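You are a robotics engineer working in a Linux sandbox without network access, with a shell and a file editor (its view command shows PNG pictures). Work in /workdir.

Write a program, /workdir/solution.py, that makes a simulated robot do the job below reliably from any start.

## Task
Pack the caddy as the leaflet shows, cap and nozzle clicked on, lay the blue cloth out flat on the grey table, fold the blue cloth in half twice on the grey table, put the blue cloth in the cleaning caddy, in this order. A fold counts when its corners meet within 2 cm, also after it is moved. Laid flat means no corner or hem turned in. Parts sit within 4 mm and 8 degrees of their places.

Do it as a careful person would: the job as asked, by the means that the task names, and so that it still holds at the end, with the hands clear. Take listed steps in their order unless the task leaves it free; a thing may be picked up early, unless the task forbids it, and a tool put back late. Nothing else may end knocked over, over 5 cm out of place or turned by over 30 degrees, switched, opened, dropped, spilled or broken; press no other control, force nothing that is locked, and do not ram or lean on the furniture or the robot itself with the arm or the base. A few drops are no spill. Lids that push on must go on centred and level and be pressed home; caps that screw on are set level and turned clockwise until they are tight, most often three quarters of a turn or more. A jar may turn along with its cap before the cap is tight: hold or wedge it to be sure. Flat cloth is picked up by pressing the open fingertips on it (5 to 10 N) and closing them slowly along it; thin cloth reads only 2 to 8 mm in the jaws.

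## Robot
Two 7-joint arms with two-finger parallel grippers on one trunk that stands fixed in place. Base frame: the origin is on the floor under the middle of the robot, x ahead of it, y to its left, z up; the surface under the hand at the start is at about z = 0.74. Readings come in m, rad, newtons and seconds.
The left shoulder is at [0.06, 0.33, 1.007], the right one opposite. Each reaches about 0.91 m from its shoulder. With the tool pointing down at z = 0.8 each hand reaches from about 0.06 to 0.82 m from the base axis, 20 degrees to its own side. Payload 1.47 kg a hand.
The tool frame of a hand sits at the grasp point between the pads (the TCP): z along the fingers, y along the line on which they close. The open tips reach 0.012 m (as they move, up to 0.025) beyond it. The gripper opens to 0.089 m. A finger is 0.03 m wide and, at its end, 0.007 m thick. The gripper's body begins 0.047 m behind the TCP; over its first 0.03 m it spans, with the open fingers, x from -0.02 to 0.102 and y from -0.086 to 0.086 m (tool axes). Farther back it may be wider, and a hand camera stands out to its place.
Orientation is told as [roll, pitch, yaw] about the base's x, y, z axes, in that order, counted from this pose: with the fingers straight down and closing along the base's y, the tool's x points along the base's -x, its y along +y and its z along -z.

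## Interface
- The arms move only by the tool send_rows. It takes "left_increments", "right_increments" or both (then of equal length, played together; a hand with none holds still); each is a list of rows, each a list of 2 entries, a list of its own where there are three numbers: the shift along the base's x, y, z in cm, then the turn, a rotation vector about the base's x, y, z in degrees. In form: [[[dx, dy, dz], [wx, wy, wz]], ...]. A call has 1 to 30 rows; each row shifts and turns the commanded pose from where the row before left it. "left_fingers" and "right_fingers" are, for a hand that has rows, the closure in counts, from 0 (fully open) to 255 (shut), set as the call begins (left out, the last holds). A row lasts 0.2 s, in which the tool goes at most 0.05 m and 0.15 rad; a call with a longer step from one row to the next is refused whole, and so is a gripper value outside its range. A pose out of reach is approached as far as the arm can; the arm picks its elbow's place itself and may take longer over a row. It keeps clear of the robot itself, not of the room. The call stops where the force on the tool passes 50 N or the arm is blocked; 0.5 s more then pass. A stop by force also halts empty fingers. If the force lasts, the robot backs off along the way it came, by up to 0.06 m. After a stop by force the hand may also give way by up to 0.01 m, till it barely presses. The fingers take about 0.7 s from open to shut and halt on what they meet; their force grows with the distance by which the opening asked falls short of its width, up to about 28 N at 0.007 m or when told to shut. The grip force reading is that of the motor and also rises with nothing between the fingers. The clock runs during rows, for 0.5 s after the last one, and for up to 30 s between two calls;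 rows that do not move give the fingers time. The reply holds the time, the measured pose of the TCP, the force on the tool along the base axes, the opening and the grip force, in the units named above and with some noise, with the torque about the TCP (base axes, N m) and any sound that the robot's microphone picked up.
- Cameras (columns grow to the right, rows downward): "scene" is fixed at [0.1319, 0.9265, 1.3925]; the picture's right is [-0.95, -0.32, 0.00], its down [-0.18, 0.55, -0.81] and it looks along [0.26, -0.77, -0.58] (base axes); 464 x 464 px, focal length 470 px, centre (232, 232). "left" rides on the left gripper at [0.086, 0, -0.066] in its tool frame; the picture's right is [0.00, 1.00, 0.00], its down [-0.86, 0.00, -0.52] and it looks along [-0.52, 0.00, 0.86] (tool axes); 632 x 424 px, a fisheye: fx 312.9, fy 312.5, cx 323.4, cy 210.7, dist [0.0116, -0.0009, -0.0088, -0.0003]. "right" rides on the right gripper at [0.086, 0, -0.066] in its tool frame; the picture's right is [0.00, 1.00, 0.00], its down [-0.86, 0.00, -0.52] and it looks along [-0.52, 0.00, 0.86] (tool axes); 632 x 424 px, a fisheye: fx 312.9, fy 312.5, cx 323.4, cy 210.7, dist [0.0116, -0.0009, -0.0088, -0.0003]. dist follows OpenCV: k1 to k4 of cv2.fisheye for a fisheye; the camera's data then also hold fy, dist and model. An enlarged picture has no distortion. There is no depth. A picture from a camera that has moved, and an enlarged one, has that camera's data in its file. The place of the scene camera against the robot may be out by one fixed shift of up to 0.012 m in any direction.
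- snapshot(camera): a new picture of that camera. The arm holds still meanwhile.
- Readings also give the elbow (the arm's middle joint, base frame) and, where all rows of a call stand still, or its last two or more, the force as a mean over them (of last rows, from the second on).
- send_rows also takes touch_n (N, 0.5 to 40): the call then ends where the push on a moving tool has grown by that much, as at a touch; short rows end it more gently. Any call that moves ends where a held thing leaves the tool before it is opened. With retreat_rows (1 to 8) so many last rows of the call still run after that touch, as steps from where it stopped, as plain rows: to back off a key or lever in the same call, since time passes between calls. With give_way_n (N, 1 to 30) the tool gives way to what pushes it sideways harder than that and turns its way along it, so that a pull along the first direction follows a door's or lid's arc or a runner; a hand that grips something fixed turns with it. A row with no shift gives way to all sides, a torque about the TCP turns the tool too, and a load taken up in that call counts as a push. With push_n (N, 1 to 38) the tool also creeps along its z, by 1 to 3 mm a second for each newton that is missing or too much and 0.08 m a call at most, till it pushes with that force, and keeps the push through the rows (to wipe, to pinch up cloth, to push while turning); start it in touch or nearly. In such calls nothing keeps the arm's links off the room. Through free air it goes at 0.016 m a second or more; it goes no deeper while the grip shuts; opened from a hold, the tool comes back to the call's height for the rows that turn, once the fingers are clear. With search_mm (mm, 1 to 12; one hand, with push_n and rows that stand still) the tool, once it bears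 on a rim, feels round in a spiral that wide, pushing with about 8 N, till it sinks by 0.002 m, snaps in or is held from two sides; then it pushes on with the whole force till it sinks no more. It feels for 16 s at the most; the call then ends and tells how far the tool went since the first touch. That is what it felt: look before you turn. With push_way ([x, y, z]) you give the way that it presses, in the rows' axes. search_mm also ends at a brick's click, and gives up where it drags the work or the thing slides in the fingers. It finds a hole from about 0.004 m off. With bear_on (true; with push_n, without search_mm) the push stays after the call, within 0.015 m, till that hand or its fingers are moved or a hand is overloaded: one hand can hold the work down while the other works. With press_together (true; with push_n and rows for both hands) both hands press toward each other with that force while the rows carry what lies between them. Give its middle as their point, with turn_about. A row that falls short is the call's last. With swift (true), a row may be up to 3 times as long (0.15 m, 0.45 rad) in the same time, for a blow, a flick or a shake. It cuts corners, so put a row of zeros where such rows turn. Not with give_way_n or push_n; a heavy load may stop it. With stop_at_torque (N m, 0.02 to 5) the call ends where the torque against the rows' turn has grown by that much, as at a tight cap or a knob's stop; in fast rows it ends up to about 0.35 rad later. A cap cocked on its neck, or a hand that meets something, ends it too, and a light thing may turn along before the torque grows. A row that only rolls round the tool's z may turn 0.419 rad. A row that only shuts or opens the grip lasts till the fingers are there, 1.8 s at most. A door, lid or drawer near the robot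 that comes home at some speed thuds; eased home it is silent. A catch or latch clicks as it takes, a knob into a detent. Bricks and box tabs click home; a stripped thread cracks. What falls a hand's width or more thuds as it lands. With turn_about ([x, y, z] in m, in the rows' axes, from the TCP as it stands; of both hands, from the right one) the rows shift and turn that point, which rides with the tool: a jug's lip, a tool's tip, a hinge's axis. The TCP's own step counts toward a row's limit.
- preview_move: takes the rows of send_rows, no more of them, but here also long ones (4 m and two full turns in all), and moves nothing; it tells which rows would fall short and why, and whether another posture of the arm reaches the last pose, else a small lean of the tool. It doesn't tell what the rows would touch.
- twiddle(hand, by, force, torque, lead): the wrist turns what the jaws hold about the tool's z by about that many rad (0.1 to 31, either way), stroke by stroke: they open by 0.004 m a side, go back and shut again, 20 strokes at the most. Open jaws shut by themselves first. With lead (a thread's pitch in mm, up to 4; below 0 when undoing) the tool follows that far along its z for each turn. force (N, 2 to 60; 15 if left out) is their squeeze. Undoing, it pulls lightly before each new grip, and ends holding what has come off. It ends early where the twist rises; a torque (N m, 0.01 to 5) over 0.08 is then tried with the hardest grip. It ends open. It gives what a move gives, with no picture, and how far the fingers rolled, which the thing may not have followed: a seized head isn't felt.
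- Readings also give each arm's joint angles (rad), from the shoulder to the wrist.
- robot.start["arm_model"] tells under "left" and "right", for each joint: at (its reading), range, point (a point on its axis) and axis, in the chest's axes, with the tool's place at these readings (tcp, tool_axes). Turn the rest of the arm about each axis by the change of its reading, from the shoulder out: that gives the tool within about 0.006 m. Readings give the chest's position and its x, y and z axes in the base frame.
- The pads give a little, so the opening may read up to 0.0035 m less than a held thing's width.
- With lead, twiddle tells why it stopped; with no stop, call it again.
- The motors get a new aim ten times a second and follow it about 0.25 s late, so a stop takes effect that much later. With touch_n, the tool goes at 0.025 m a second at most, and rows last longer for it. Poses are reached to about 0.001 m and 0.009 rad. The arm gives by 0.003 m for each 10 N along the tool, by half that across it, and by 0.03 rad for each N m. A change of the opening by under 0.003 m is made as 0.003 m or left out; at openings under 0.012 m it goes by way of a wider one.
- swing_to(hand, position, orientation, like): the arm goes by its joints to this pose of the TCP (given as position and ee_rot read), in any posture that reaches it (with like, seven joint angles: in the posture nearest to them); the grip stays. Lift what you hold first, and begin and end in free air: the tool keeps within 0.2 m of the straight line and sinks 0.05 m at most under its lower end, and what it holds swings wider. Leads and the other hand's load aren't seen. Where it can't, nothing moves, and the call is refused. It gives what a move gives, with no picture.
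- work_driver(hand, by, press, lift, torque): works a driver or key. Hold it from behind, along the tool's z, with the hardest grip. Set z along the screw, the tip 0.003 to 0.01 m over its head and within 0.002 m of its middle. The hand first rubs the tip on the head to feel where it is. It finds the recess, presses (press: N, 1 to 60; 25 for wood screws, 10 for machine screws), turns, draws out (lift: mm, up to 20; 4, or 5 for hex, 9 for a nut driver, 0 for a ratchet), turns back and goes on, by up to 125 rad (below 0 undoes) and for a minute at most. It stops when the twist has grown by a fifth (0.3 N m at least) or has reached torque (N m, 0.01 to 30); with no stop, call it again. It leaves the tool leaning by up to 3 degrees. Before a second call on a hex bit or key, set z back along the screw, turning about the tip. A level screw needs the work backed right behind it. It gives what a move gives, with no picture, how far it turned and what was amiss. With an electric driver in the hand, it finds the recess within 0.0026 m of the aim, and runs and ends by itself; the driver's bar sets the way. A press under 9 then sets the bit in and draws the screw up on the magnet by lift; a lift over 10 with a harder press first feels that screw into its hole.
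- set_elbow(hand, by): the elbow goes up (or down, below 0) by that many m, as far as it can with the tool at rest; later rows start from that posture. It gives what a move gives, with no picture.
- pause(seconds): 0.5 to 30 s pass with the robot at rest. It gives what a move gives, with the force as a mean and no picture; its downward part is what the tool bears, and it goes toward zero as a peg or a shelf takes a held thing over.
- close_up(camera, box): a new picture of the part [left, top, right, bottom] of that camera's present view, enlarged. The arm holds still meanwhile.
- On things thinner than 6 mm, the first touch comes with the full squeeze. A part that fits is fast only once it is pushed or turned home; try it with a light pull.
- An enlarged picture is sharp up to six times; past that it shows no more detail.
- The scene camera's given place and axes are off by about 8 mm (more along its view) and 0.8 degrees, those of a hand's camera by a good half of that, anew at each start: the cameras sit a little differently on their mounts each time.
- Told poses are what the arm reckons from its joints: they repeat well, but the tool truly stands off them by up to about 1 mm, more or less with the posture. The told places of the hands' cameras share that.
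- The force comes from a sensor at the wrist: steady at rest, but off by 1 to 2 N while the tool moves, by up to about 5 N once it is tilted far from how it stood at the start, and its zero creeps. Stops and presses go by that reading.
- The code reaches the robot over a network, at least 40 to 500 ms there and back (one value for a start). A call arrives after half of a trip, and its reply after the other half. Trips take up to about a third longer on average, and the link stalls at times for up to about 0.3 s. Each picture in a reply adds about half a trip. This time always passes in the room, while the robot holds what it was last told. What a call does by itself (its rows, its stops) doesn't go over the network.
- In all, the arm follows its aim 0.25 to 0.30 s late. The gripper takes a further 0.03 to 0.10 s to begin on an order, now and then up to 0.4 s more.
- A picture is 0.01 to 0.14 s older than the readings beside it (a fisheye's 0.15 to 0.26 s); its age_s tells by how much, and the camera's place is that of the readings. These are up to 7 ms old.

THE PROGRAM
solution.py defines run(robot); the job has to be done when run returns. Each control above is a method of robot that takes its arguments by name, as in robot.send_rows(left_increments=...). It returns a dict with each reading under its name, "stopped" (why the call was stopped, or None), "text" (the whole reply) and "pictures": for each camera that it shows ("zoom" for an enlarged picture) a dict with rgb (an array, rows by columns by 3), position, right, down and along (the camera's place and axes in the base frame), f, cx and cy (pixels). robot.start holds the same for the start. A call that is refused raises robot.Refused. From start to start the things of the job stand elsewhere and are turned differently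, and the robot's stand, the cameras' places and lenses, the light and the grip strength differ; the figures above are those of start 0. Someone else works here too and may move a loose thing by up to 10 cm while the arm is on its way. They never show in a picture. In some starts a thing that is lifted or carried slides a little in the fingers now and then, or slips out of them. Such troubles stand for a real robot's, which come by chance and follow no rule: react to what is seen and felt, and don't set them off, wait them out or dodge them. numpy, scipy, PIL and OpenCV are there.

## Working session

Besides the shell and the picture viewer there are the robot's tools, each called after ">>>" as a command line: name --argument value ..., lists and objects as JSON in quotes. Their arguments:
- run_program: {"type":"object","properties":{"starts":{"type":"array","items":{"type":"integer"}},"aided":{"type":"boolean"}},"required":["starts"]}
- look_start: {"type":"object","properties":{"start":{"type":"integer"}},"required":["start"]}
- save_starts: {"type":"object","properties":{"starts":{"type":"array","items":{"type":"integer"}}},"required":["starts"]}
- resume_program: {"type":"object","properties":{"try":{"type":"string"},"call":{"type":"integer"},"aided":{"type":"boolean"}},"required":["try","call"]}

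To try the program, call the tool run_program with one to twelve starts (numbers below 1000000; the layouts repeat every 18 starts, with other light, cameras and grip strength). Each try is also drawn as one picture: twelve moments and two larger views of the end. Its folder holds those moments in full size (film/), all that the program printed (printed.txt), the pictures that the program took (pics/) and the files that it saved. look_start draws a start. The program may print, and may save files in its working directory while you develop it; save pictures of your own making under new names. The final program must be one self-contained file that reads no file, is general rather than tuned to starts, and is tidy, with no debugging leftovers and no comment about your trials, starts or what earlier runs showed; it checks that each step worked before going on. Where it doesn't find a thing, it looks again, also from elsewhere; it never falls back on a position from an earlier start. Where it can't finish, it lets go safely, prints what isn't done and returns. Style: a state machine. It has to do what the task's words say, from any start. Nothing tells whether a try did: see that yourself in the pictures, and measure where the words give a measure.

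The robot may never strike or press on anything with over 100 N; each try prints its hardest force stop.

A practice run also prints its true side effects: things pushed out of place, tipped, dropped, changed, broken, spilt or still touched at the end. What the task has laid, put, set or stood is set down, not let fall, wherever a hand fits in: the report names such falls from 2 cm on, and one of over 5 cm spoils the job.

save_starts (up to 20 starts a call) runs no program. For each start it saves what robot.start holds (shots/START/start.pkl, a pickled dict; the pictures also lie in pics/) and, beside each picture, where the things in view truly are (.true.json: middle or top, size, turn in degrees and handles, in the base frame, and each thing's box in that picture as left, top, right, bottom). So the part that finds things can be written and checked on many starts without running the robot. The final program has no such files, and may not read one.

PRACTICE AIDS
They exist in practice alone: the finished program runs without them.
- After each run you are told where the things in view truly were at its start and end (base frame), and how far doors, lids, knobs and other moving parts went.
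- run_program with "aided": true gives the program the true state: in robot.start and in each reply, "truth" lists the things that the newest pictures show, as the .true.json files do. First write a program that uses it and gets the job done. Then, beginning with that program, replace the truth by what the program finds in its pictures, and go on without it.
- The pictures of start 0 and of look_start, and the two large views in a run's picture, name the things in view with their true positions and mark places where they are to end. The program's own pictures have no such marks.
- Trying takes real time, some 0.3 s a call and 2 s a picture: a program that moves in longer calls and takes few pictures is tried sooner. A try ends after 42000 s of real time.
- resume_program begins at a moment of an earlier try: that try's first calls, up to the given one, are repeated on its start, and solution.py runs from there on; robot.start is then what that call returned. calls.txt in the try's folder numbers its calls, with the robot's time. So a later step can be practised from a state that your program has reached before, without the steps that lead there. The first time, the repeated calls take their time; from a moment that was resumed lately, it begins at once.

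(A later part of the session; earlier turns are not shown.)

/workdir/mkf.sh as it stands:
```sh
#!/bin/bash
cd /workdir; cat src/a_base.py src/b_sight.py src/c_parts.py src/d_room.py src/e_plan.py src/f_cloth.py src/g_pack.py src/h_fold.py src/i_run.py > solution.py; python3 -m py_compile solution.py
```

```bash
cd /workdir && cat src/b_sight.py
```

```text
# ---------------------------------------------------------------- the cameras

class View:
    """A picture with the geometry of the camera that took it; the grey table reads 1 in each colour."""

    def __init__(self, picture, tool=None, mount=np.zeros(6), grey=np.ones(3), gap=FULL_GAP):
        self.rgb = cv2.GaussianBlur(np.float32(picture["rgb"]), (0, 0), 0.7) / np.float32(grey)
        self.origin = np.array(picture["position"], float)
        self.axes = np.array([picture["right"], picture["down"], picture["along"]], float)
        self.centre = np.array([picture["cx"], picture["cy"]], float)
        self.focal = np.array([picture["f"], picture.get("fy", picture["f"])], float)
        self.fisheye = np.array(picture["dist"], float) if picture.get("model") == "fisheye" else None
        self.size = np.array(self.rgb.shape[1::-1])
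        self.tool, self.gap = tool, gap
        if tool is not None:
            self.origin = self.origin + tool[1] @ mount[:3]
            self.axes = self.axes @ turn(tool[1] @ mount[3:]).T

    def bend(self, theta):
        return theta * np.polyval(np.r_[self.fisheye[::-1], 1.0], theta ** 2)

    def pixels(self, points):
        q = (np.asarray(points, float) - self.origin) @ self.axes.T
        if self.fisheye is None:
            flat = q[..., :2] / np.maximum(q[..., 2:], 1e-3)
        else:
            radius = np.maximum(np.linalg.norm(q[..., :2], axis=-1, keepdims=True), 1e-9)
            flat = q[..., :2] / radius * self.bend(np.minimum(np.arctan2(radius, q[..., 2:]), 1.45))
        return self.centre + self.focal * flat

    def rays(self, pixels):
        flat = (np.asarray(pixels, float) - self.centre) / self.focal
        if self.fisheye is not None:
            radius = np.maximum(np.linalg.norm(flat, axis=-1, keepdims=True), 1e-9)
            theta = radius.copy()
            for _ in range(4):
                theta += radius - self.bend(theta)
            flat = flat / radius * np.tan(np.minimum(theta, 1.5))
        return unit(np.concatenate([flat, np.ones_like(flat[..., :1])], axis=-1) @ self.axes)

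    def on_level(self, pixels, z):
        rays = self.rays(pixels)
        return self.origin + rays * ((z - self.origin[2]) / np.minimum(rays[..., 2:], -1e-3))

    def sample(self, image, points):
        """The image's values where the points appear; not a number outside the picture."""
        pixels = np.float32(self.pixels(points))
        grid = pixels.reshape(-1, pixels.shape[-2], 2)
        values = cv2.remap(np.float32(image), grid[..., 0], grid[..., 1], cv2.INTER_LINEAR,
                           borderMode=cv2.BORDER_CONSTANT, borderValue=[np.nan] * 4)
        return values.reshape(pixels.shape[:-1] + image.shape[2:])

    def grain(self, point):
        """The width of a pixel at that point."""
        return float(np.linalg.norm(point - self.origin) / self.focal[0])

    @cached_property
    def hsv(self):
        return cv2.cvtColor(self.rgb, cv2.COLOR_RGB2HSV)

    def coloured(self, name):
        hue, saturation, value = cv2.split(self.hsv)
        metre = self.focal[0] / max(self.origin[2] - 0.8, 0.08)
        if name == "dark":
            around = cv2.morphologyEx(value, cv2.MORPH_CLOSE, np.ones((int(0.035 * metre),) * 2))
            limit = 0.52 * np.minimum(around, 1.15 * np.median(value[self.on_table | (value > 0.5)]))
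            return (value < limit) & (saturation * value < 0.09) & self.on_table
        if name == "white":
            around = cv2.morphologyEx(value, cv2.MORPH_OPEN, np.ones((int(0.04 * metre),) * 2))
            warm = (hue > 15) & (hue < 65) & (saturation > 0.08) & (value > 0.6)
            return (saturation < 0.24) & (warm | (value > 1.2 * np.maximum(around, 0.85)))
        (low, high), (pale, strong) = COLOURS[name]
        return ((hue - low) % 360 < high - low) & (saturation > pale) & (saturation < strong) & (value > 0.15)

    @cached_property
    def on_table(self):
        """Where the picture looks at the part of the table that the job is done on."""
        coarse = np.dstack(np.meshgrid(*(np.arange(1.5, length, 4) for length in self.size)))
        x, y, _ = cv2.split(cv2.resize(np.float32(self.on_level(coarse, TABLE)), tuple(self.size)))
        return (x > NEAR_EDGE + 0.002) & (x < FAR_EDGE) & (np.abs(y) < 0.72)

    @cached_property
    def fingers(self):
        """Where the hand's own fingers and body stand in the picture."""
        mask = np.zeros(self.rgb.shape[:2], np.uint8)
        if self.tool is None:
            return mask > 0
        tip, inner = tip_length(self.gap), self.gap / 2
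        boxes = [((inner, inner + 0.009), (tip - 0.042, tip)), ((inner, inner + 0.036), (tip - 0.075, tip - 0.04))]
        for side, (ys, zs) in product((-1, 1), boxes):
            corners = np.array(list(product((-0.016, 0.016), side * np.array(ys), zs)))
            pixels = self.pixels(self.tool[0] + corners @ self.tool[1].T)
            cv2.fillConvexPoly(mask, cv2.convexHull(np.int32(np.clip(pixels, -5000, 5000))), 1)
        return mask > 0


COLOURS = {"green": ((105, 158), (0.17, 1.1)), "red": ((-12, 14), (0.5, 1.1)), "blue": ((203, 235), (0.3, 1.1)),
           "tan": ((27, 46), (0.2, 0.44)), "wood": ((22, 64), (0.3, 0.75)), "yellow": ((37, 52), (0.72, 1.1))}


def table_grey(view):
    """The colour that the bare table has in a picture taken from above it."""
    rgb = view.rgb[40:260, 120:-120].reshape(-1, 3)
    plain = rgb[(rgb.min(1) > 0.74 * rgb.max(1)) & (rgb.max(1) > 60)]
    chroma = plain / plain.sum(1, keepdims=True)
    off = np.linalg.norm(chroma - np.median(chroma, 0), axis=1)
    return np.median(plain[off <= np.median(off)], 0)


def across_view(view, points, tangents, outward):
    """Normals of edges as the camera sees them, to the side of outward."""
    normals = unit(np.cross(tangents, points - view.origin))
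    return normals * np.sign((normals * outward).sum(-1, keepdims=True))


def edge_offsets(view, image, points, normals, reach):
    """How far along each normal the image falls most steeply, and by how much over three pixels."""
    grain = view.grain(points.mean(0))
    count = int(np.clip(2 * reach / grain, 8, 60))
    steps = np.linspace(-reach, reach, count + 1)
    probes = points[:, None] + steps[:, None] * normals[:, None]
    half = max(1.5 * grain, reach / count) * normals[:, None]
    fall = np.nan_to_num(view.sample(image, probes - half) - view.sample(image, probes + half))
    best = (fall * (1 - 0.4 * (steps / reach) ** 2)).argmax(1)
    rows, inner = np.arange(len(points)), np.clip(best, 1, count - 1)
    before, peak, after = fall[rows, inner - 1], fall[rows, inner], fall[rows, inner + 1]
    fine = np.clip((before - after) / np.minimum(2 * (before - 2 * peak + after), -1e-6), -1, 1)
    return steps[inner] + fine * (steps[1] - steps[0]), np.where(best == inner, peak, 0.0)


def edge_equations(view, image, points, normals, pivot, reach, contrast=0.06):
    """Linear equations for the shift and turn that take a model's edges onto the picture's."""
    offsets, fall = edge_offsets(view, image, points, normals, reach)
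    rays = unit(points + offsets[:, None] * normals - view.origin)
    planes = unit(normals - (normals * rays).sum(1, keepdims=True) * rays)
    rows = np.c_[planes, np.cross(points - pivot, planes)]
    return rows, ((view.origin - points) * planes).sum(1), np.clip(fall / contrast - 1, 0, 1)


def robust_solution(rows, misses, trust, scale, prior_rows, prior_misses):
    """Least squares that sets far misses aside; the priors are in units of their own spread."""
    step = np.zeros(rows.shape[1])
    for width in (4, 2, 1, 1, 1):
        weights = trust / (1 + ((misses - rows @ step) / (width * scale)) ** 2) ** 2 / (3 * scale) ** 2
        step = np.linalg.solve(rows.T @ (weights[:, None] * rows) + prior_rows.T @ prior_rows,
                               rows.T @ (weights * misses) + prior_rows.T @ prior_misses)
    return step, float((trust * (np.abs(misses - rows @ step) < 2 * scale)).mean())


def finger_edges():
    """Points on the open fingers' outline in the tool frame, with the edges' directions and outsides."""
    edges = [((15, 51.7, -3), (15, 51.7, 8), (0, 1, 0)), ((15, 52.8, -26), (15, 52.8, -8), (0, 1, 0)),
             ((15, 47, 11.1), (15, 50.2, 11.1), (0, 0, 1)), ((-11, 44.35, 11.7), (9, 44.35, 11.7), (0, 0, 1)),
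             ((-15.1, 44.35, -18), (-15.1, 44.35, 7), (-1, 0, 0))]
    rows = np.concatenate([np.c_[np.linspace(a, b, 10) / 1000, [np.subtract(b, a)] * 10, [n] * 10]
                           for a, b, n in edges])
    return np.split(np.r_[rows, rows * np.tile([1, -1, 1], 3)], 3, axis=1)


def rough_mount(view):
    """The camera's shift on its mount, from where the dark fingers stand in a whole picture."""
    p, R = view.tool
    points, tangents, outward = (a[::2] @ R.T for a in finger_edges())
    band = 0.0012 * across_view(view, p + points, tangents, outward)
    light = np.minimum(view.rgb.max(2), 0.6)
    shifts = np.array(list(product(np.arange(-0.018, 0.0181, 0.0015), repeat=3)))
    places = p + points - (shifts @ R.T)[:, None]
    contrast = np.nan_to_num(view.sample(light, places + band) - view.sample(light, places - band))
    return np.r_[shifts[np.minimum(contrast, 0.25).sum(1).argmax()], np.zeros(3)]


def fine_mount(pictures, tool, mount, grey):
    """The camera's shift and turn on its mount, from enlarged pictures of the open fingers."""
    p, R = tool
    points, tangents, outward = (a @ R.T for a in finger_edges())
    spread, blur, met = np.r_[[0.02] * 3, [0.007] * 3, 0.0001], 0.0, 0.0
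    for reach in (0.003, 0.002, 0.001, 0.0006, 0.0005):
        parts = []
        for picture in pictures:
            view = View(picture, tool, mount, grey)
            normals = across_view(view, p + points, tangents, outward)
            parts.append(edge_equations(view, -view.rgb.max(2), p + points, normals, view.origin, reach))
        rows, misses, trust = (np.concatenate(column) for column in zip(*parts))
        rows = np.c_[-rows[:, :3] @ R, -rows[:, 3:] @ R, np.ones(len(rows))]
        step, met = robust_solution(rows, misses - blur, trust, reach / 8, np.diag(1 / spread),
                                    -np.r_[mount, blur] / spread)
        mount, blur = mount + step[:6], blur + step[6]
    return mount, met * len(pictures)


class Cameras:
    """The two hand cameras, with what has been learnt about how they sit and what colour they give."""

    def __init__(self, body):
        self.body, self.mounts, self.greys, self.lenses = body, {}, {}, {}

    def calibrate(self, hand):
        """Needs open fingers over the table; gives the whole view that it began with."""
        picture, tool = self.picture(hand), self.body.pose(hand)
        grey = table_grey(View(picture))
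        mount = rough_mount(View(picture, tool, grey=grey))
        self.lenses[hand] = View(picture, tool, mount, grey)
        fingers = np.split(tool[0] + finger_edges()[0] @ tool[1].T, 2)
        mount, met = fine_mount([self.picture(hand, finger, 0.004) for finger in fingers], tool, mount, grey)
        self.mounts[hand], self.greys[hand], self.lenses[hand] = mount, grey, View(picture, tool, mount, grey)
        return self.lenses[hand], met

    def picture(self, hand, points=None, margin=0.0):
        """The whole picture, or an enlarged one of those points with a margin round them."""
        if points is not None:
            lens, (p, R) = self.lenses[hand], self.body.pose(hand)
            points = lens.tool[0] + (np.reshape(points, (-1, 3)) - p) @ R @ lens.tool[1].T
            pixels = np.clip(lens.pixels(points), 0, lens.size)
            half = max(np.ptp(pixels, axis=0).max() / 2 + margin / lens.grain(points.mean(0)), 45)
            if half < lens.size[1] / 2:
                middle = np.clip((pixels.min(0) + pixels.max(0)) / 2, half, lens.size - half)
                box = [int(edge) for edge in np.r_[middle - half, middle - half] + [0, 0, int(2 * half), int(2 * half)]]
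                return self.body.call("close_up", camera=hand, box=box)["pictures"]["zoom"]
        return self.body.call("snapshot", camera=hand)["pictures"][hand]

    def look(self, hand, points=None, margin=0.02):
        return View(self.picture(hand, points, margin), self.body.pose(hand), self.mounts[hand], self.greys[hand],
                    self.body.gap(hand))
```

```bash
cd /workdir && ./mkf.sh && cmp solution.py v/sol_056.py; cat src/a_base.py
```

```text
"""Packs the cleaning caddy, lays the blue cloth out flat, folds it twice and puts it in the caddy.

The job is a state machine: each state is a method of Packer or Folder that acts, checks the outcome with the hands'
cameras or by feel, and returns the next state. Lengths are in metres and angles in radians unless told otherwise;
a pose is a pair (p, R) of the TCP's place and the tool's axes in the base frame.
"""
from collections import Counter
from dataclasses import dataclass, replace
from functools import cached_property
from itertools import product

import cv2
import numpy as np
from scipy.ndimage import gaussian_filter1d, maximum_filter1d
from scipy.spatial.transform import Rotation

HANDS = ("left", "right")
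SIDE = {"left": 1, "right": -1}
UP = np.array([0.0, 0.0, 1.0])
TOOL_DOWN = np.diag([-1.0, 1.0, -1.0])
FULL_GAP = 0.0887
BOTH_OPEN = dict.fromkeys(HANDS, FULL_GAP)
TABLE, BOARD_TOP, CADDY_TOP, HOLE_FLOOR = 0.74, 0.758, 0.769, 0.745
NEAR_EDGE, FAR_EDGE = 0.2, 0.78


# ---------------------------------------------------------------- geometry

def unit(v):
    v = np.asarray(v, float)
    return v / np.maximum(np.linalg.norm(v, axis=-1, keepdims=True), 1e-12)


def turn(rotvec):
    return cv2.Rodrigues(np.asarray(rotvec, float))[0]


def rotvec(matrix):
    return Rotation.from_matrix(matrix).as_rotvec()


def angle(a, b):
    return float(np.arccos(np.clip(unit(a) @ unit(b), -1.0, 1.0)))


def heading(azimuth):
    return np.array([np.cos(azimuth), np.sin(azimuth), 0.0])


def azimuth_of(v):
    return float(np.arctan2(v[1], v[0]))


def at_height(point, z):
    return np.array([point[0], point[1], z])


def tool_axes(camera_side, lean=0.0):
    """Fingers down with the camera towards that azimuth; a positive lean lifts the camera."""
    x = heading(camera_side)
    return np.column_stack([x, np.cross(-UP, x), -UP]) @ turn([0.0, lean, 0.0])


def tip_length(gap):
    """How far the fingertips reach beyond the TCP at that opening."""
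    return float(np.sqrt(0.055 ** 2 - (gap / 2 - 0.008) ** 2) - 0.0289)


def other(hand):
    return "left" if hand == "right" else "right"


# ---------------------------------------------------------------- the arms

class Arm:
    """Kinematics of one arm, from the model that the robot hands out; it works on many poses at once."""

    def __init__(self, start, hand):
        model = start["arm_model"][hand]
        chest, axes = np.array(start["chest position"]), np.array(start["chest axes"])
        self.zero = np.array(model["at"])
        self.points = np.array(model["point"]) @ axes + chest
        self.axes = unit(np.array(model["axis"]) @ axes)
        self.skews = np.cross(np.eye(3), self.axes[:, None])
        self.tcp = np.array(model["tcp"]) @ axes + chest
        self.tool = Rotation.from_matrix((np.array(model["tool_axes"]) @ axes).T).as_matrix()
        self.shoulder = self.points[0]
        self.low, self.high = np.array(model["range"]).T
        self.low[[3, 5]], self.high[5] = (0.7, -1.2), 2.7

    def forward(self, q):
        R, t = np.tile(np.eye(3), (len(q), 1, 1)), np.zeros((len(q), 3))
        points, axes = np.empty((2, len(q), 7, 3))
        for i, skew in enumerate(self.skews):
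            points[:, i], axes[:, i] = R @ self.points[i] + t, R @ self.axes[i]
            by = (q[:, i] - self.zero[i])[:, None, None]
            R = R @ (np.eye(3) + np.sin(by) * skew + (1 - np.cos(by)) * skew @ skew)
            t = points[:, i] - R @ self.points[i]
        return R @ self.tcp + t, R @ self.tool, points, axes

    def postures(self, p, R):
        """Joint angles for poses, with the elbow up and the wrist bent down; not a number where out of reach."""
        away = p - 0.25 * R[..., 2] - self.shoulder
        q = np.tile([0.0, 0.0, 0.0, 1.9, 0.0, 1.24, 0.0], (len(p), 1))
        q[:, 0] = np.arctan2(away[:, 1], away[:, 0])
        _, tool, _, axes = self.forward(q)
        across = unit(R[..., 1] - R[:, 2:, 1] * (R[..., 2] - UP) / np.minimum(R[:, 2:, 2] - 1, -0.1))
        q[:, 6] = np.arctan2((np.cross(tool[..., 1], across) * axes[:, 6]).sum(1), (tool[..., 1] * across).sum(1))
        todo = np.flatnonzero(np.linalg.norm(away, axis=1) < 0.73)
        solved = np.zeros(len(p), bool)
        for _ in range(20):
            if not len(todo):
                break
            tcp, tool, points, axes = self.forward(q[todo])
            error = np.c_[p[todo] - tcp, 0.25 * rotvec(R[todo] @ tool.transpose(0, 2, 1)), -0.05 * q[todo, 2]]
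            J = np.dstack([np.cross(axes, tcp[:, None] - points), 0.25 * axes, 0 * axes[..., :1]])
            J[:, 2, 6] = 0.05
            step = np.linalg.solve(J @ J.transpose(0, 2, 1) + 2e-4 * np.eye(7), J @ error[..., None])[..., 0]
            q[todo] += step * np.minimum(1.0, 0.6 / (np.abs(step).max(1, keepdims=True) + 1e-9))
            q[:, :6] = np.clip(q[:, :6], self.low[:6], self.high[:6])
            solved[todo] = np.abs(error[:, :6]).max(1) < 5e-4
            todo = todo[~solved[todo]]
        q[:, 6] = (q[:, 6] + np.pi) % (2 * np.pi) - np.pi
        return np.where(solved[:, None], q, np.nan)

    def posture(self, p, R):
        return self.postures(np.array([p], float), np.array([R]))[0]

    def track(self, q, path):
        """The postures that the arm passes through on rows, where it always moves its joints as little as it can."""
        postures = [q]
        for (p, R), share in product(path, (0.5, 1.0)):
            tcp, tool, points, axes = (a[0] for a in self.forward(postures[-1][None]))
            J = np.c_[np.cross(axes, tcp - points), axes]
            error = share * np.r_[p - tcp, rotvec(R @ tool.T)]
            postures.append(postures[-1] + J @ np.linalg.solve(J.T @ J + 1e-4 * np.eye(6), error))
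        return np.array(postures)

    def elbow(self, q):
        return self.forward(q[None])[2][0, 3]

    def spine(self, q):
        """Points along the arm from the shoulder to the hand."""
        joints = self.forward(np.nan_to_num(q))[2]
        links = [np.linspace(joints[:, a], joints[:, b], 6, axis=1) for a, b in ((0, 3), (3, 5), (5, 6))]
        return np.concatenate(links, 1)

    def slack(self, q):
        """Room left in the tightest joint, in rad; below zero where the pose can't be held."""
        return np.nan_to_num(np.minimum(q - self.low, self.high - q).min(-1), nan=-1.0)


class Body:
    """Moves the two arms and keeps the newest readings."""

    STEP, TURN = 0.048, 0.145

    def __init__(self, robot):
        self.robot = robot
        self.reading = robot.start
        self.arms = {hand: Arm(robot.start, hand) for hand in HANDS}

    def call(self, name, **arguments):
        reply = getattr(self.robot, name)(**arguments)
        if "left_position" in reply:
            self.reading = reply
        return reply

    def pose(self, hand):
        R = Rotation.from_euler("xyz", self.reading[hand + "_ee_rot"]).as_matrix() @ TOOL_DOWN
        return np.array(self.reading[hand + "_position"]), R

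    def at(self, hand):
        return np.array(self.reading[hand + "_position"])

    def joints(self, hand):
        return np.array(self.reading[hand + "_joint angles"])

    def gap(self, hand):
        return self.reading[hand + "_finger_gap"]

    def grips(self, hand):
        return self.reading[hand + "_grip_force"] > 12

    def force(self, hand):
        return np.array(self.reading[hand + "_force"])

    def has_bumped(self, hand):
        """Whether the last move ended against something in the room."""
        stopped = self.reading["stopped"] or ""
        return np.linalg.norm(self.force(hand)) > 12 or "force" in stopped or "outside" in stopped

    def follow(self, paths, gaps=None, **options):
        """Plays lists of poses, a row each; gaps sets the jaws' openings as it begins."""
        count = max(len(path) for path in paths.values())
        rows = {}
        for hand, path in paths.items():
            poses = [self.pose(hand)] + list(path) + [path[-1]] * (count - len(path))
            rows[hand] = [[(100 * (b[0] - a[0])).tolist(), np.degrees(rotvec(b[1] @ a[1].T)).tolist()]
                          for a, b in zip(poses, poses[1:])]
        for first in range(0, count, 30):
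            arguments = {hand + "_increments": rows[hand][first:first + 30] for hand in rows}
            for hand, gap in (gaps or {}).items():
                arguments[hand + "_fingers"] = int(np.clip(round(255 * (1 - gap / FULL_GAP)), 0, 255))
            reply = self.call("send_rows", **arguments, **options)
            if reply["stopped"]:
                break
        return reply

    def line(self, start, end, count):
        swing = rotvec(end[1] @ start[1].T)
        return [(start[0] + s * (end[0] - start[0]), turn(s * swing) @ start[1])
                for s in np.arange(1, count + 1) / count]

    def rows_needed(self, start, end, step):
        return max(1, int(np.ceil(max(np.linalg.norm(end[0] - start[0]) / step,
                                      np.linalg.norm(rotvec(end[1] @ start[1].T)) / self.TURN))))

    def through(self, routes, step=STEP):
        """Rows along straight legs through the given poses, the hands keeping pace leg by leg."""
        paths = {hand: [] for hand in routes}
        last = {hand: self.pose(hand) for hand in routes}
        for leg in range(max(len(route) for route in routes.values())):
            ends = {hand: route[min(leg, len(route) - 1)] for hand, route in routes.items()}
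            ends = {hand: (np.asarray(p, float), last[hand][1] if R is None else R) for hand, (p, R) in ends.items()}
            count = max(self.rows_needed(last[hand], ends[hand], step) for hand in routes)
            for hand in routes:
                paths[hand] += self.line(last[hand], ends[hand], count)
            last = ends
        return paths

    def rows_along(self, hand, poses, step=STEP):
        """Rows at an even pace along a chain of poses, keeping its sharp corners."""
        poses = [self.pose(hand)] + poses
        path, kept = [], poses[0]
        for pose, after in zip(poses[1:], poses[2:] + [None]):
            straight = after is not None and angle(pose[0] - kept[0], after[0] - pose[0]) < 0.5
            passed_by = straight and self.rows_needed(kept, after, step) == 1
            if not passed_by and not np.allclose(pose[0], kept[0], atol=1e-6):
                path, kept = path + self.line(kept, pose, self.rows_needed(kept, pose, step)), pose
        return path

    def move(self, hand, p, R=None, gap=None, step=STEP, **options):
        return self.follow(self.through({hand: [(p, R)]}, step), None if gap is None else {hand: gap}, **options)

    def still(self, hands, rows, gaps=None, **options):
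        return self.follow({hand: [self.pose(hand)] * rows for hand in hands}, gaps, **options)

    def way_round(self, hand, p, R, pieces=10):
        """Poses on the way to a pose that keep the joints off their stops."""
        arm, now = self.arms[hand], self.joints(hand)
        goal = arm.posture(p, R)
        if np.isnan(goal[0]):
            return self.line(self.pose(hand), (p, R), pieces)
        shares = np.arange(pieces + 1)[:, None] / pieces
        places, turns, _, _ = arm.forward(now + shares * (goal - now))
        places[:, 2] = self.at(hand)[2] + shares[:, 0] * (p[2] - self.at(hand)[2])
        return list(zip(places[1:-1], turns[1:-1])) + [(p, R)]

    def keeps_posture(self, hand, path):
        """Whether those rows leave the elbow up and the joints off their stops."""
        arm = self.arms[hand]
        passed, usual = arm.track(self.joints(hand), path), arm.posture(*path[-1])
        return np.isnan(usual[0]) or (np.abs(passed[4:, [0, 6]]).max(initial=0) < arm.high[0] - 0.02
                                      and arm.slack(passed[-1]) > min(0.15, arm.slack(usual) - 0.08)
                                      and arm.elbow(passed[-1])[2] > arm.elbow(usual)[2] - 0.1)

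    def swing(self, hand, p, R):
        """Goes by the joints into the usual posture for a pose, and tells whether the robot would."""
        like, orientation = self.arms[hand].posture(p, R), Rotation.from_matrix(R @ TOOL_DOWN).as_euler("xyz")
        arguments = {"position": np.asarray(p).tolist(), "orientation": orientation.tolist(), "like": like.tolist()}
        try:
            return not np.isnan(like[0]) and not self.call("swing_to", hand=hand, **arguments)["stopped"]
        except self.robot.Refused:
            return False

    def is_at(self, hand, p, R, within=0.003):
        now, turned = self.pose(hand)
        return np.linalg.norm(now - p) < within and np.linalg.norm(rotvec(R @ turned.T)) < 12 * within
```

```bash
cd /workdir && cat src/d_room.py src/i_run.py src/dev.py src/dev2.py
```

```text
# ---------------------------------------------------------------- what stands in the way

CELL = 0.0025
GRID = np.dstack([*np.meshgrid(np.arange(440) * CELL - 0.1, np.arange(760) * CELL - 1.0), np.full((760, 440), TABLE)])


def to_cells(points):
    return (np.asarray(points)[..., :2] - GRID[0, 0, :2]) / CELL


def look_up(image, points):
    cells = np.clip(np.rint(to_cells(points)), 0, np.array(image.shape[::-1]) - 1).astype(int)
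    return image[cells[..., 1], cells[..., 0]]


def paint(image, points, value):
    cv2.fillConvexPoly(image, cv2.convexHull(np.int32(16 * to_cells(points).reshape(-1, 2))), float(value), shift=4)
    return image


def widened(image, margin):
    width = 2 * round(margin / CELL) + 1
    shape = cv2.MORPH_ELLIPSE if width < 20 else cv2.MORPH_RECT
    return cv2.dilate(image, cv2.getStructuringElement(shape, (width, width)) if width > 3 else np.ones((3, 3)))


class Room:
    """What stands on the table, as far as it has been seen, and how high it reaches."""

    def __init__(self, shoulders):
        self.slabs, self.parts, self.packed = {}, {}, set()
        self.cloth, self.cloth_top = np.zeros(GRID.shape[:2], bool), TABLE + 0.075
        x, y = GRID[..., 0], GRID[..., 1]
        basket, desk = 0.1 * ((x > 0.69) & (y < -0.2)), 0.2 * ((x > 0.6) & (y < -0.7))
        robot = 0.33 * ((x < 0.03) & (np.abs(y) < 0.4))
        self.fixed = np.float32(TABLE + np.max([basket, desk, robot], axis=0))
        for shoulder in shoulders:
            paint(self.fixed, shoulder + 0.07 * SPOKES, 0.92)

    def lay(self, laid):
        """Notes a slab's new place; the packed parts go along with the caddy."""
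        old = self.slabs.get(laid.slab)
        for part in self.packed if laid.slab is CADDY else ():
            placed = self.parts[part]
            shift = laid.place(old.own(placed.centre)) - placed.centre
            self.parts[part] = placed.moved(shift * [1, 1, 0], turn((laid.yaw - old.yaw) * UP))
        self.slabs[laid.slab] = laid

    def doubt(self, placed):
        """How much it counts against a sighting that it is far from where the part was last seen, or from the board."""
        known = self.parts.get(placed.part, self.slabs.get(BOARD))
        return 0.0 if known is None else 0.6 * min(np.linalg.norm((placed.centre - known.centre)[:2]), 0.4) ** 1.5

    def floors(self):
        """The height of the table and of the wooden things on it."""
        image = np.full(GRID.shape[:2], TABLE, np.float32)
        for slab, laid in self.slabs.items():
            paint(image, laid.place(slab.outline), slab.top)
            for hollow in slab.pockets + [[x, y, 0] + radius * SPOKES for x, y, radius in slab.holes]:
                paint(image, laid.place(hollow), HOLE_FLOOR)
        return image

    def supports(self, point, radius):
        """The heights that a part near that point may rest at."""
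        around = point + radius * np.linspace(0, 1, 7)[:, None, None] * SPOKES
        heights = {round(float(height), 3) for height in np.unique(look_up(self.floors(), around))}
        return sorted(heights | (set(np.arange(TABLE + 0.01, self.cloth_top, 0.02)) if self.on_cloth(point) else set()))

    def on_cloth(self, point):
        return look_up(self.cloth, point + 0.03 * SPOKES).mean() > 0.45

    def bears(self, placed, within):
        """Whether there is something at the right height under the part's weight."""
        foot = placed.centre[2] - placed.part.rise(placed.axis)
        weight = placed.at(placed.part.length * (0.35 if placed.part is NOZZLE else 0.5))
        if placed.part is BRUSH and placed.axis[2] > 0.9 and abs(foot - HOLE_FLOOR) > 0.003:
            return False
        return self.on_cloth(weight) or bool((np.abs(np.array(self.supports(weight, within)) - foot) < 0.003).any())

    def heights(self, but=(), leaflet_from=0.74, with_cloth=True):
        leaflet = TABLE + np.clip(1.4 * (GRID[..., 0] - leaflet_from), 0, 0.3) * (GRID[..., 1] < 0.27)
        inward = CELL * cv2.distanceTransform(np.uint8(self.cloth), cv2.DIST_L2, 5)
        cloth = np.minimum(TABLE + 0.004 * self.cloth + 1.5 * inward, self.cloth_top if with_cloth else TABLE)
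        image = np.float32(np.max([self.floors(), self.fixed, leaflet, cloth], axis=0))
        for slab, laid in self.slabs.items():
            if slab.pegs:
                paint(image, min(laid.place(slab.pegs), key=lambda peg: peg[0]) + 0.004 * SPOKES, slab.top + 0.009)
        for rings in (placed.rings() for part, placed in self.parts.items() if part not in but):
            for pair in zip(rings, rings[1:]):
                image = np.maximum(image, paint(np.zeros_like(image), np.array(pair), np.max(pair, axis=(0, 1))[2]))
        return image

    def hides(self, view, but=None):
        """Where the packed parts stand in a picture."""
        covers = [self.parts[part].cover(view) for part in self.packed if part is not but]
        width = 2 * round(0.002 / view.grain(view.on_level(view.size / 2, TABLE))) + 1
        return cv2.dilate(np.uint8(np.any(covers + [0 * view.fingers], axis=0)), np.ones((width, width))) > 0

    def see_cloth(self, view):
        level = GRID + 0.015 * UP
        shown = view.sample(view.fingers, level) < 0.5
        blue = np.uint8(view.sample(view.coloured("blue") & view.on_table, level) > 0.5)
        self.cloth[shown] = cv2.morphologyEx(blue, cv2.MORPH_OPEN, np.ones((3, 3)))[shown] > 0


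def box_points(xs, ys, zs, spacing):
    return np.array(list(product(*(np.linspace(a, b, int(abs(b - a) / spacing) + 2) for a, b in (xs, ys, zs)))))


def hand_shape(narrow, wide):
    """Points on the fingers and on the rest of the hand, in the tool frame, over a range of openings."""
    tip, inner, outer = tip_length(narrow), narrow / 2, wide / 2
    fingers = box_points((-0.015, 0.015), (inner, outer + 0.0075), (tip - 0.04, tip), 0.009)
    rest = np.r_[box_points((-0.02, 0.02), (outer, outer + 0.042), (-0.075, tip - 0.046), 0.02),
                 box_points((-0.02, 0.102), (0.0, 0.025), (-0.09, -0.047), 0.024),
                 box_points((-0.038, 0.038), (0.0, 0.05), (-0.15, -0.08), 0.026),
                 box_points((-0.042, 0.042), (0.0, 0.04), (-0.29, -0.17), 0.03)]
    return tuple(np.r_[points, points * [1, -1, 1]] for points in (fingers, rest))


class Obstacles:
    """Heights round the table, widened by several margins, and how far a hand keeps above them."""

    def __init__(self, heights):
        self.maps = {margin: widened(heights, margin) for margin in (0.0025, 0.008, 0.02, 0.045)}

    def above(self, points, margin):
        return (points[..., 2] - look_up(self.maps[margin], points)).min(-1)

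    def clearance(self, p, R, points, margin):
        """For each pose, the least height over the obstacles of points that ride with the tool."""
        return self.above(p[:, None] + points @ R.transpose(0, 2, 1), margin)

    def arm_clearance(self, arm, q):
        """The least height over the obstacles of the forearm and of the wrist with its motors."""
        _, _, joints, axes = arm.forward(np.nan_to_num(q))
        wrist, across = joints[:, 5], 0.08 * axes[:, 5]
        ends = (joints[:, 3], wrist), (joints[:, 6] - 0.06 * axes[:, 6], wrist), (wrist - across, wrist + across)
        return self.above(np.concatenate([np.linspace(*pair, 4, axis=1) for pair in ends], axis=1), 0.045) - 0.055


def run(robot):
    job = Folder(robot)
    state = job.look_round
    try:
        while state is not None:
            state = state()
    except (GiveUp, robot.Refused) as reason:
        job.let_everything_go()
        print(f"Stopped: {reason}. Not done: {'; '.join(STEPS[job.steps_done:])}.")

# ---- dev helpers
import time, pickle, traceback
np.set_printoptions(precision=4,suppress=True,linewidth=220)
_LOG=open('log.txt','w'); _T0=time.time(); _N=[0]; _CALLS=[]; _LAST=[None]
def say(*a):
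    print(*a,file=_LOG); _LOG.flush()
_call=Body.call
def _logged(self,name,**k):
    r=_call(self,name,**k); _N[0]+=1; _LAST[0]=r
    _CALLS.append((_N[0],name,k,{a:b for a,b in r.items() if a not in('pictures',)},None))
    if r.get('stopped'): say('   #%d %s STOP %s'%(_N[0],name,r['stopped'][:110]))
    extra=[l for l in r['text'].split('\n') if not l.startswith(('left_','right_','chest','time_s','left joints','right joints','taken')) and 'of its own' not in l and 'stops so far' not in l and l[:40]!=(r.get('stopped') or '')[:40] and l.strip()]
    if extra: say('   #%d %s TEXT %s'%(_N[0],name,' | '.join(extra)[:300]))
    return r
Body.call=_logged
def show(b,tag,hands=HANDS):
    r=b.reading
    say('#%d t=%.1f real=%.0f %s'%(_N[0],r['time_s'],time.time()-_T0,tag),*['| %s %s F%s gap %.4f gf %.0f'%(h[0],r[h+'_position'],r[h+'_force'],r[h+'_finger_gap'],r[h+'_grip_force']) for h in hands])
def truth(name,r=None):
    for t in (r or _LAST[0]).get('truth',[]):
        if t['name']==name and 'centre' in t: return t
def zoom(b,cam,point,half):
    v=View(b.robot.start['pictures'][cam]); u=v.pixels(point)
    if cam!='scene':
        p0,R0=np.array(b.robot.start[cam+'_position']),Rotation.from_euler('xyz',b.robot.start[cam+'_ee_rot']).as_matrix()@TOOL_DOWN
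        p,R=b.pose(cam); u=v.pixels(p0+R0@R.T@(np.asarray(point)-p))
    H,W=v.rgb.shape[:2]; u=np.clip(u,half,[W-half,H-half])
    return b.call('close_up',camera=cam,box=[int(u[0]-half),int(u[1]-half),int(u[0]+half),int(u[1]+half)])
def dump(): pickle.dump(_CALLS,open('calls.pkl','wb'))
import os
START=int(os.getcwd().split('start')[-1].split('_')[0])
def layout(robot):
    c=truth('blue cloth',robot.start)['centre']
    C=[[0.446,-0.007],[0.441,0.025],[0.444,-0.023],[0.359,-0.024],[0.41,0.029],[0.45,0.09],[0.413,-0.066],[0.484,-0.026],[0.444,-0.012],[0.418,0.067],[0.441,0.042],[0.369,-0.01],[0.493,-0.031],[0.392,-0.056],[0.391,0.142],[0.462,0.008],[0.454,-0.088],[0.444,-0.077]]
    return int(np.argmin(np.linalg.norm(np.array(C)-c[:2],axis=1)))
def run(robot):
    try: experiment(robot)
    except Exception: say(traceback.format_exc()); print(traceback.format_exc()[-300:])
    dump()

# ---- dev wrappers
TN={SPRAY:'screen spray',BLOWER:'air blower',CAP:'spray cap',NOZZLE:'blower nozzle',BRUSH:'keyboard brush'}
def mm(v): return np.round(1000*np.asarray(v),1)
def err(p):
    t=truth(TN[p.part]) if p is not None else None
    if p is None: return 'None'
    return '%s s%.2f %s t%.1f'%(p.part.name,p.score,p.centre,np.degrees(p.tilt))+(' ERR%s T%d'%(mm(p.centre-t['centre']),t['tilt']) if t else '')
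_VIEWS=[]
def wrap(cls,name,after):
    f=getattr(cls,name)
    def g(self,*a,**k):
        r=f(self,*a,**k); after(self,r,*a,**k); return r
    g.__name__=name; setattr(cls,name,g)
def hold(h): return 'az%d ln%d c%.2f o%d'%(np.degrees(azimuth_of(np.cross(UP,h.R[:,1])))%360,np.degrees(np.arctan2(h.R[2,0],-h.R[2,2])),h.cost,1000*h.opening)
def trip(t): return 'NO PLAN' if t is None else '%s g%d/%d %.2f: %s > %s'%(t.hand,np.degrees(t.grip.slant),1000*t.grip.height,t.cost,hold(t.pick),hold(t.place))+(' FINAL' if t.final else ' @%.2f,%.2f'%tuple(t.target.centre[:2]))
wrap(Packer,'plan',lambda s,r:say('      plan',trip(r)))
wrap(Packer,'see_part',lambda s,r,*a:say('      see',err(r)))
_sh=Packer.see_held
def _see_held(s,v):
    n=s.in_hand(); r=_sh(s,v); say('      held nominal',err(n),'| fit',err(r),'d_tool',mm((r.centre-n.centre)@v.tool[1]),'dang %.1f'%np.degrees(angle(r.axis,n.axis))); return r
Packer.see_held=_see_held
wrap(Packer,'press',lambda s,r,h,f,*a,**k:say('      press',f,k,'z %.4f'%s.body.at(h)[2],'F',s.body.force(h),'gap %.1f'%(1000*s.body.gap(h)),s.clicked,(truth(TN[s.part]) or {}).get('centre')))
wrap(Worker,'change_posture',lambda s,r,h,*a:say('      change_posture',h,s.body.at(h),s.body.joints(h)))
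def _seat(s,r,v):
    t=truth('cleaning caddy'); l=s.room.slabs[CADDY]; line='      seat %s caddy s%.2f'%(r,l.score)
    if t and s.part in HOLES: line+=' hole ERR%s'%mm(l.place([*HOLES[s.part][:2],0])-Laid(CADDY,at_height(t['centre'],.769),np.radians(t['yaw'])).place([*HOLES[s.part][:2],0]))
    if s.part in BASES: line+=' base '+err(s.room.parts[BASES[s.part][0]])
    say(line)
wrap(Packer,'see_seat',_seat)
wrap(Packer,'feel_down',lambda s,r,h,*a:say('      down %.1f'%(1000*r),'F',s.body.force(h)))
wrap(Packer,'is_seated',lambda s,r,p:say('      seated',r,err(p),'off',mm(p.centre-seat_of(p.part,s.room).centre)) if np.linalg.norm(p.centre-seat_of(p.part,s.room).centre)<.05 else None)
wrap(Worker,'see_slab',lambda s,r,slab,v:say('      slab',slab.colour,r,*([s.room.slabs[slab].centre,round(np.degrees(s.room.slabs[slab].yaw)),'%.2f'%s.room.slabs[slab].score] if r else [])))
wrap(Worker,'see_parts',lambda s,r,v:say('      parts',' | '.join(err(p) for k,p in s.room.parts.items() if k not in s.room.packed)))
wrap(Cameras,'calibrate',lambda s,r,h:say('      calib',h,mm(s.mounts[h][:3]),np.degrees(s.mounts[h][3:]).round(2),'met %.2f'%r[1],s.greys[h]))
def _travel(s,r,goals,*a,**k):
    for h,(p,R) in goals.items():
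        if not r: say('      NOT ARRIVED',h,mm(s.body.at(h)-p),'q',s.body.joints(h),'want',s.body.arms[h].posture(p,R))
wrap(Worker,'travel',_travel)
def _look(s,v,h,*a,**k): _VIEWS.append((_N[0],h,v.tool,v.gap,s.mounts[h],s.greys[h],_LAST[0].get('truth')))
wrap(Cameras,'look',_look)
LIMIT=[480,70,4]
def drive(job,state):
    try:
        while state:
            h=job.trip.hand if getattr(job,'trip',None) else 'left'; b=job.body
            say('#%d t=%.1f real=%.0f %s %s | %s %s gap %.1f'%(_N[0],b.reading['time_s'],time.time()-_T0,state.__name__.upper(),getattr(job.part,'name',''),h[0],b.at(h),1000*b.gap(h)))
            if b.reading['time_s']>LIMIT[0] or sum(job.attempts.values())>LIMIT[1] or any(v>LIMIT[2] for k,v in job.attempts.items() if k.startswith('find')): raise GiveUp('dev limit %s'%dict(job.attempts))
            state=state()
    except GiveUp as e: say('GIVEUP',e); print('GIVEUP',e)
    finally: pickle.dump(_VIEWS,open('views.pkl','wb'))
```

```bash
cd /workdir && sed -n 1,290p src/g_pack.py
```

```text
# ---------------------------------------------------------------- moving about

class GiveUp(Exception):
    """The job can't be finished; the message says why."""


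def overhead(x, y, z=1.16, lean=31):
    """The pose that has the hand's camera over that point; at the usual lean it looks straight down."""
    R = tool_axes(0.0, np.radians(lean))
    return np.array([x, y, z]) - R @ [0.086, 0, -0.066], R


def is_low(R):
    """Whether a hand turned like that sees what is before it at a grazing angle."""
    return R[2, 2] > -0.62 or R[2, 0] < -0.3


LOAD_HEADROOM = 0.045
PARKED = {hand: (np.array([0.25, 0.64 * side, 1.02]), tool_axes(0.6 * side)) for hand, side in SIDE.items()}
LOOKOUTS = [(0.42, 0.33), (0.58, 0.2), (0.34, 0.0), (0.42, -0.4), (0.58, -0.15), (0.34, 0.47), (0.52, 0.5),
            (0.5, -0.58)]


class Worker:
    """What every stage of the job needs: safe travel, looking round, and a count of attempts."""

    def __init__(self, robot):
        self.body = Body(robot)
        self.cameras = Cameras(self.body)
        self.room = Room([arm.shoulder for arm in self.body.arms.values()])
        self.attempts = Counter()

    def attempt(self, what, limit):
        self.attempts[what] += 1
        if self.attempts[what] > limit:
            raise GiveUp(f"could not {what}")
        return self.attempts[what]

    def route(self, hand, p, R, obstacles, load):
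        """Poses from here to there, raised wherever the hand would pass too close over something; a load gets more
        room, since it may swing down between the pads."""
        way = [self.body.pose(hand)] + self.body.way_round(hand, p, R, 12)
        places, turns = (np.array(column) for column in zip(*way))
        points = np.concatenate(hand_shape(0.03, max(self.body.gap(hand), 0.03) if load is not None else FULL_GAP))
        points, headroom = (points, 0.02) if load is None else (np.r_[points, load], LOAD_HEADROOM)
        lifts = np.maximum(headroom - obstacles.clearance(places, turns, points, 0.02), 0)
        lifts = np.max([np.roll(np.pad(lifts, 1), by) for by in (-1, 0, 1)], axis=0)[1:-1]
        return list(zip(places + lifts[:, None] * UP, turns)) + [(p, R)]

    def change_posture(self, hand, p, R):
        """Lifts the hand well clear and swings the arm into its usual posture on the way to a pose."""
        def aloft(p, R):
            places = np.linspace(at_height(p, 1.02), [0.42, 0.25 * SIDE[hand], 1.02], 6)
            arm = self.body.arms[hand]
            return places[np.minimum(arm.slack(arm.postures(places, np.array([R] * 6))), 0.25).argmax()], R

        here, turned = self.body.pose(hand)
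        if here[2] < 1.0:
            rising = [(at_height(here, max(here[2], 0.93)), None), aloft(here, turned)]
            self.body.follow(self.body.through({hand: rising}))
        self.body.swing(hand, *aloft(p, R))

    def path_to(self, hand, p, R, obstacles, load):
        path = self.body.rows_along(hand, self.route(hand, p, R, obstacles, load)) + [(p, R)] * 2
        if self.body.keeps_posture(hand, path):
            return path
        self.change_posture(hand, p, R)
        return self.body.rows_along(hand, self.route(hand, p, R, obstacles, load)) + [(p, R)] * 2

    def travel(self, goals, load=None, but=(), gaps=None):
        """Takes hands to poses clear of everything known, and tells whether they got there."""
        away = {hand: goal for hand, goal in goals.items() if not self.body.is_at(hand, *goal)}
        gaps = gaps or {}
        paths = {hand: [goals[hand]] * 2 for hand, gap in gaps.items() if abs(self.body.gap(hand) - gap) > 0.003}
        if away:
            obstacles = Obstacles(self.room.heights(but))
            paths |= {hand: self.path_to(hand, *goal, obstacles, load) for hand, goal in away.items()}
        if paths and self.body.follow(paths, {hand: gap for hand, gap in gaps.items() if hand in paths})["stopped"]:
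            return False
        for hand, goal in goals.items():
            if not self.body.is_at(hand, *goal, 0.005) and self.body.is_at(hand, *goal, 0.03):
                self.body.move(hand, *goal)
        return all(self.body.is_at(hand, *goal, 0.005) for hand, goal in goals.items())

    def park(self, hand):
        if not self.body.is_at(hand, *PARKED[hand], 0.03):
            self.travel({hand: PARKED[hand]}, gaps={hand: FULL_GAP})

    def look_down_on(self, x, y):
        hand = "left" if y >= 0 else "right"
        if SIDE[hand] * self.body.at(other(hand))[1] > -0.3 or abs(y) < 0.1:
            self.park(other(hand))
        self.travel({hand: overhead(x, y)}, gaps={hand: FULL_GAP})
        return self.cameras.look(hand)

    def see_slab(self, slab, view):
        """Finds the caddy or the board anew in a wide view; what is packed in the caddy moves with it."""
        rough = spot_slab(slab, view, self.room)
        laid = fit_slab(rough, view, self.room.hides(view))
        if rough.score > 0.45 and laid.score > 0.55:
            self.room.lay(laid)
        return rough.score > 0.45 and laid.score > 0.55

    def confirm_slab(self, slab, view, hidden):
        """Tells whether a view shows the caddy or the board about where it was, and notes its exact place."""
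        laid = fit_slab(self.room.slabs[slab], view, self.room.hides(view) | hidden)
        if laid.score > 0.55:
            self.room.lay(laid)
        return laid.score > 0.55

    def push_board(self, side, costs, distance):
        """Pushes against one of the board's long sides with the shut fingers of the left hand, at the best of those
        places along it."""
        board, arm, ways = self.room.slabs[BOARD], self.body.arms["left"], list(product(costs, (1, -1)))
        p = np.array([at_height(board.place([side * 0.064, along, 0]), TABLE + 0.032) for along, _ in ways])
        R = np.array([tool_axes(board.yaw + flip * np.pi / 2) for _, flip in ways])
        clear = Obstacles(self.room.heights()).clearance(p, R, np.concatenate(hand_shape(0, 0)), 0.0025) > 0
        best = np.argmax(np.minimum(arm.slack(arm.postures(p, R)), 0.3) + clear - [costs[along] for along, _ in ways])
        p, R, push = p[best], R[best], -side * heading(board.yaw)
        self.park("right")
        if not self.travel({"left": (p + 0.035 * UP, R)}, gaps={"left": 0}):
            return
        if not self.body.move("left", p, R, step=0.005, touch_n=4)["stopped"]:
            self.body.move("left", p + distance * push, R, step=0.005, touch_n=15)
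        self.body.follow(self.body.through({"left": [(p, R), (p + 0.06 * UP, R)]}))

    def see_parts(self, view):
        """Notes where the loose parts are, and gives all their sightings. A standing brush hardly shows from above,
        so the board's hole counts as a sighting of it, to be checked from close by like any other."""
        found = [matches[0] for matches in sightings(set(PARTS) - self.room.packed, view, self.room)]
        if BOARD in self.room.slabs and BRUSH not in self.room.packed:
            in_hole = at_height(self.room.slabs[BOARD].centre, HOLE_FLOOR + BRUSH.length / 2)
            found.append(Placed(BRUSH, in_hole, UP, 0.48))
        for placed in sorted(found, key=lambda placed: merit(placed) - self.room.doubt(placed)):
            if merit(placed) - self.room.doubt(placed) > 0.3:
                self.room.parts[placed.part] = placed
        return found


# ---------------------------------------------------------------- packing the caddy

class Packer(Worker):
    """The states that take the five parts to their places, in the leaflet's order."""

    def __init__(self, robot):
        super().__init__(robot)
        self.part = self.trip = self.held = None
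        self.failed, self.false_leads, self.clicked = [], [], False

    def look_round(self):
        """Learns how the cameras sit and finds the caddy, the board, the parts and the cloth."""
        self.travel({hand: overhead(0.57, 0.22 * side) for hand, side in SIDE.items()}, gaps=BOTH_OPEN)
        far = {hand: self.cameras.calibrate(hand)[0] for hand in HANDS}
        self.travel({"left": overhead(*LOOKOUTS[0]), "right": overhead(*LOOKOUTS[3])})
        near = {hand: self.cameras.look(hand) for hand in HANDS}
        for slab, hand in ((CADDY, "right"), (BOARD, "left")):
            any(self.see_slab(slab, view) for view in (near[hand], far[hand], far[other(hand)]))
        for view in (*near.values(), *far.values()):
            self.room.see_cloth(view)
        self.see_parts(far["left"])
        self.see_parts(near["left"])
        return self.next_part if CADDY in self.room.slabs else self.find_caddy

    def find_caddy(self):
        x, y = LOOKOUTS[(2 + self.attempt("find the caddy", 6)) % len(LOOKOUTS)]
        return self.next_part if self.see_slab(CADDY, self.look_down_on(x, y)) else self.find_caddy

    def next_part(self):
        part = next((part for part in PARTS if part not in self.room.packed), None)
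        if part is not self.part:
            self.part, self.failed, self.false_leads = part, [], []
        if part is None:
            return self.after_packing
        return self.reach_for_part if part is SPRAY and part in self.room.parts else self.find_part

    def find_part(self):
        """Looks from above, first near where the part was last seen and then from elsewhere."""
        last = self.room.parts.get(self.part)
        near = np.array(LOOKOUTS[0]) if last is None else last.centre[:2]
        self.attempt(f"find the {self.part.name}", 8)

        def promise(placed):
            misled = sum(np.linalg.norm((placed.centre - lead)[:2]) < 0.02 for lead in self.false_leads)
            return merit(placed) - 0.2 * misled

        for x, y in sorted(LOOKOUTS, key=lambda lookout: np.linalg.norm(lookout - near)):
            view = self.look_down_on(x, y)
            self.see_slab(BOARD if y > 0 else CADDY, view)
            self.room.see_cloth(view)
            leads = [placed for placed in self.see_parts(view) if placed.part is self.part and promise(placed) > 0.33]
            if leads:
                self.room.parts[self.part] = max(
                    leads, key=lambda placed: promise(placed) - min(np.linalg.norm(placed.centre[:2] - near), 0.3))
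                return self.reach_for_part
        self.false_leads = []
        return self.find_part

    def see_seated(self, view):
        """The part at its place in the caddy, if that is what the picture shows."""
        self.confirm_slab(CADDY, view, seat_of(self.part, self.room).cover(view))
        seen = fit_outline(seat_of(self.part, self.room), view, np.eye(3) / 0.003, np.eye(3)[:2] / 0.02,
                           floor=CADDY_TOP + 0.003)
        return seen if seen.score > 0.4 and self.is_seated(seen) else None

    def see_part(self, hand, expected):
        """The exact place of the part, looked for where it should be and then in the whole view."""
        def promise(place):
            placed, rough_score = place
            return placed.score + 1.5 * rough_score - 2.5 * min(np.linalg.norm(placed.centre - expected.centre), 0.1)

        for points in (expected.rings(), None):
            view = self.cameras.look(hand, points, 0.025)
            if np.linalg.norm(expected.centre - seat_of(self.part, self.room).centre) < 0.045:
                seen = self.see_seated(view)
                if seen is not None:
                    return seen
            rivals = {self.part, CAP} if self.part is SPRAY else {self.part}
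            leads = [m for m in sightings(rivals, view, self.room, expected.centre) if m[0].part is self.part]
            leads = leads[:3] + [by_edges(expected, view)] * (points is not None)
            places = [(pin_down(matches, view, self.room), matches[0].score) for matches in leads if matches]
            best, _ = max(places, key=promise, default=(replace(expected, score=0.0), 0))
            if self.part is BRUSH:
                best = self.see_brush_askew(best, expected, view) or best
            if best.score > self.part.fair_fit:
                self.see_surroundings(view, best)
                return best if points is not None else replace(best, score=0.0)
        return None

    def see_brush_askew(self, best, expected, view):
        """The brush as it leans in the board's or the caddy's hole, unless the best fit has it upright in there."""
        for slab, own in ((BOARD, np.zeros(3)), (CADDY, [*HOLES[BRUSH][:2], 0])):
            laid = self.room.slabs.get(slab)
            near = laid is not None and np.linalg.norm((laid.place(own) - expected.centre)[:2]) < 0.04
            if near and self.confirm_slab(slab, view, best.cover(view)):
                hole = self.room.slabs[slab].place(own)
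                if best.score > BRUSH.fair_fit and best.tilt < 0.1 and np.linalg.norm((best.centre - hole)[:2]) < 0.005:
                    return None
                askew = askew_in(hole, BRUSH, view)
                return askew if askew.score > best.score - 0.03 and askew.tilt > 0.1 else None
        return None

    def see_surroundings(self, view, seen):
        """Sets right what a close view of a part shows of the board and of the other loose parts."""
        if BOARD in self.room.slabs:
            self.confirm_slab(BOARD, view, seen.cover(view))
        for part in set(self.room.parts) - self.room.packed - {seen.part}:
            if ruled_out(self.room.parts[part], view, seen):
                del self.room.parts[part]

    def plan(self):
        patience = 1 - min(self.attempts[f"move the {self.part.name} on"], 3) / 3
        return Planner(self.body, self.room, self.part, self.failed).plan(self.room.parts[self.part], patience)

    def reach_for_part(self):
        """Brings a hand before the part and has a close look; goes on when the plan still holds after it."""
        self.attempt(f"reach the {self.part.name}", 16)
        expected, trip = self.room.parts[self.part], self.plan()
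        if trip is None:
            hand = "left" if expected.centre[1] > 0 else "right"
            goal = self.viewpoint(hand, expected.centre)
        else:
            hand, goal = trip.hand, (stand_off(trip.pick.p, trip.pick.R), trip.pick.R)
        self.park(other(hand))
        if not self.travel({hand: goal}, gaps={hand: FULL_GAP}) and trip is not None:
            self.failed.append((hand, trip.pick.p, trip.pick.R))
            return self.reach_for_part
        seen = self.see_part(hand, expected)
        if seen is None:
            self.false_leads.append(expected.centre)
            self.failed += [(hand, trip.pick.p, trip.pick.R)] if trip else []
            return self.find_part
        self.room.parts[self.part] = seen
        if self.is_seated(seen):
            return self.note_packed
        self.trip = self.plan()
        if self.trip is None:
            return self.make_room if seen.score else self.reach_for_part
        pick = self.trip.pick
        is_before = self.trip.hand == hand and self.body.is_at(hand, stand_off(pick.p, pick.R), pick.R, 0.035)
        ready = seen.score and is_before
        return self.grasp_part if ready else self.reach_for_part

    def viewpoint(self, hand, point):
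        """An easy pose from which the hand's camera has that point near the middle of its picture."""
        arm = self.body.arms[hand]
        R = np.array([tool_axes(azimuth, lean) for azimuth in np.arange(12) * np.pi / 6 for lean in (0.15, 0.5)])
        p = at_height(point, max(point[2], TABLE + 0.03)) - 0.12 * R[..., 2]
        q = arm.postures(p, R)
```

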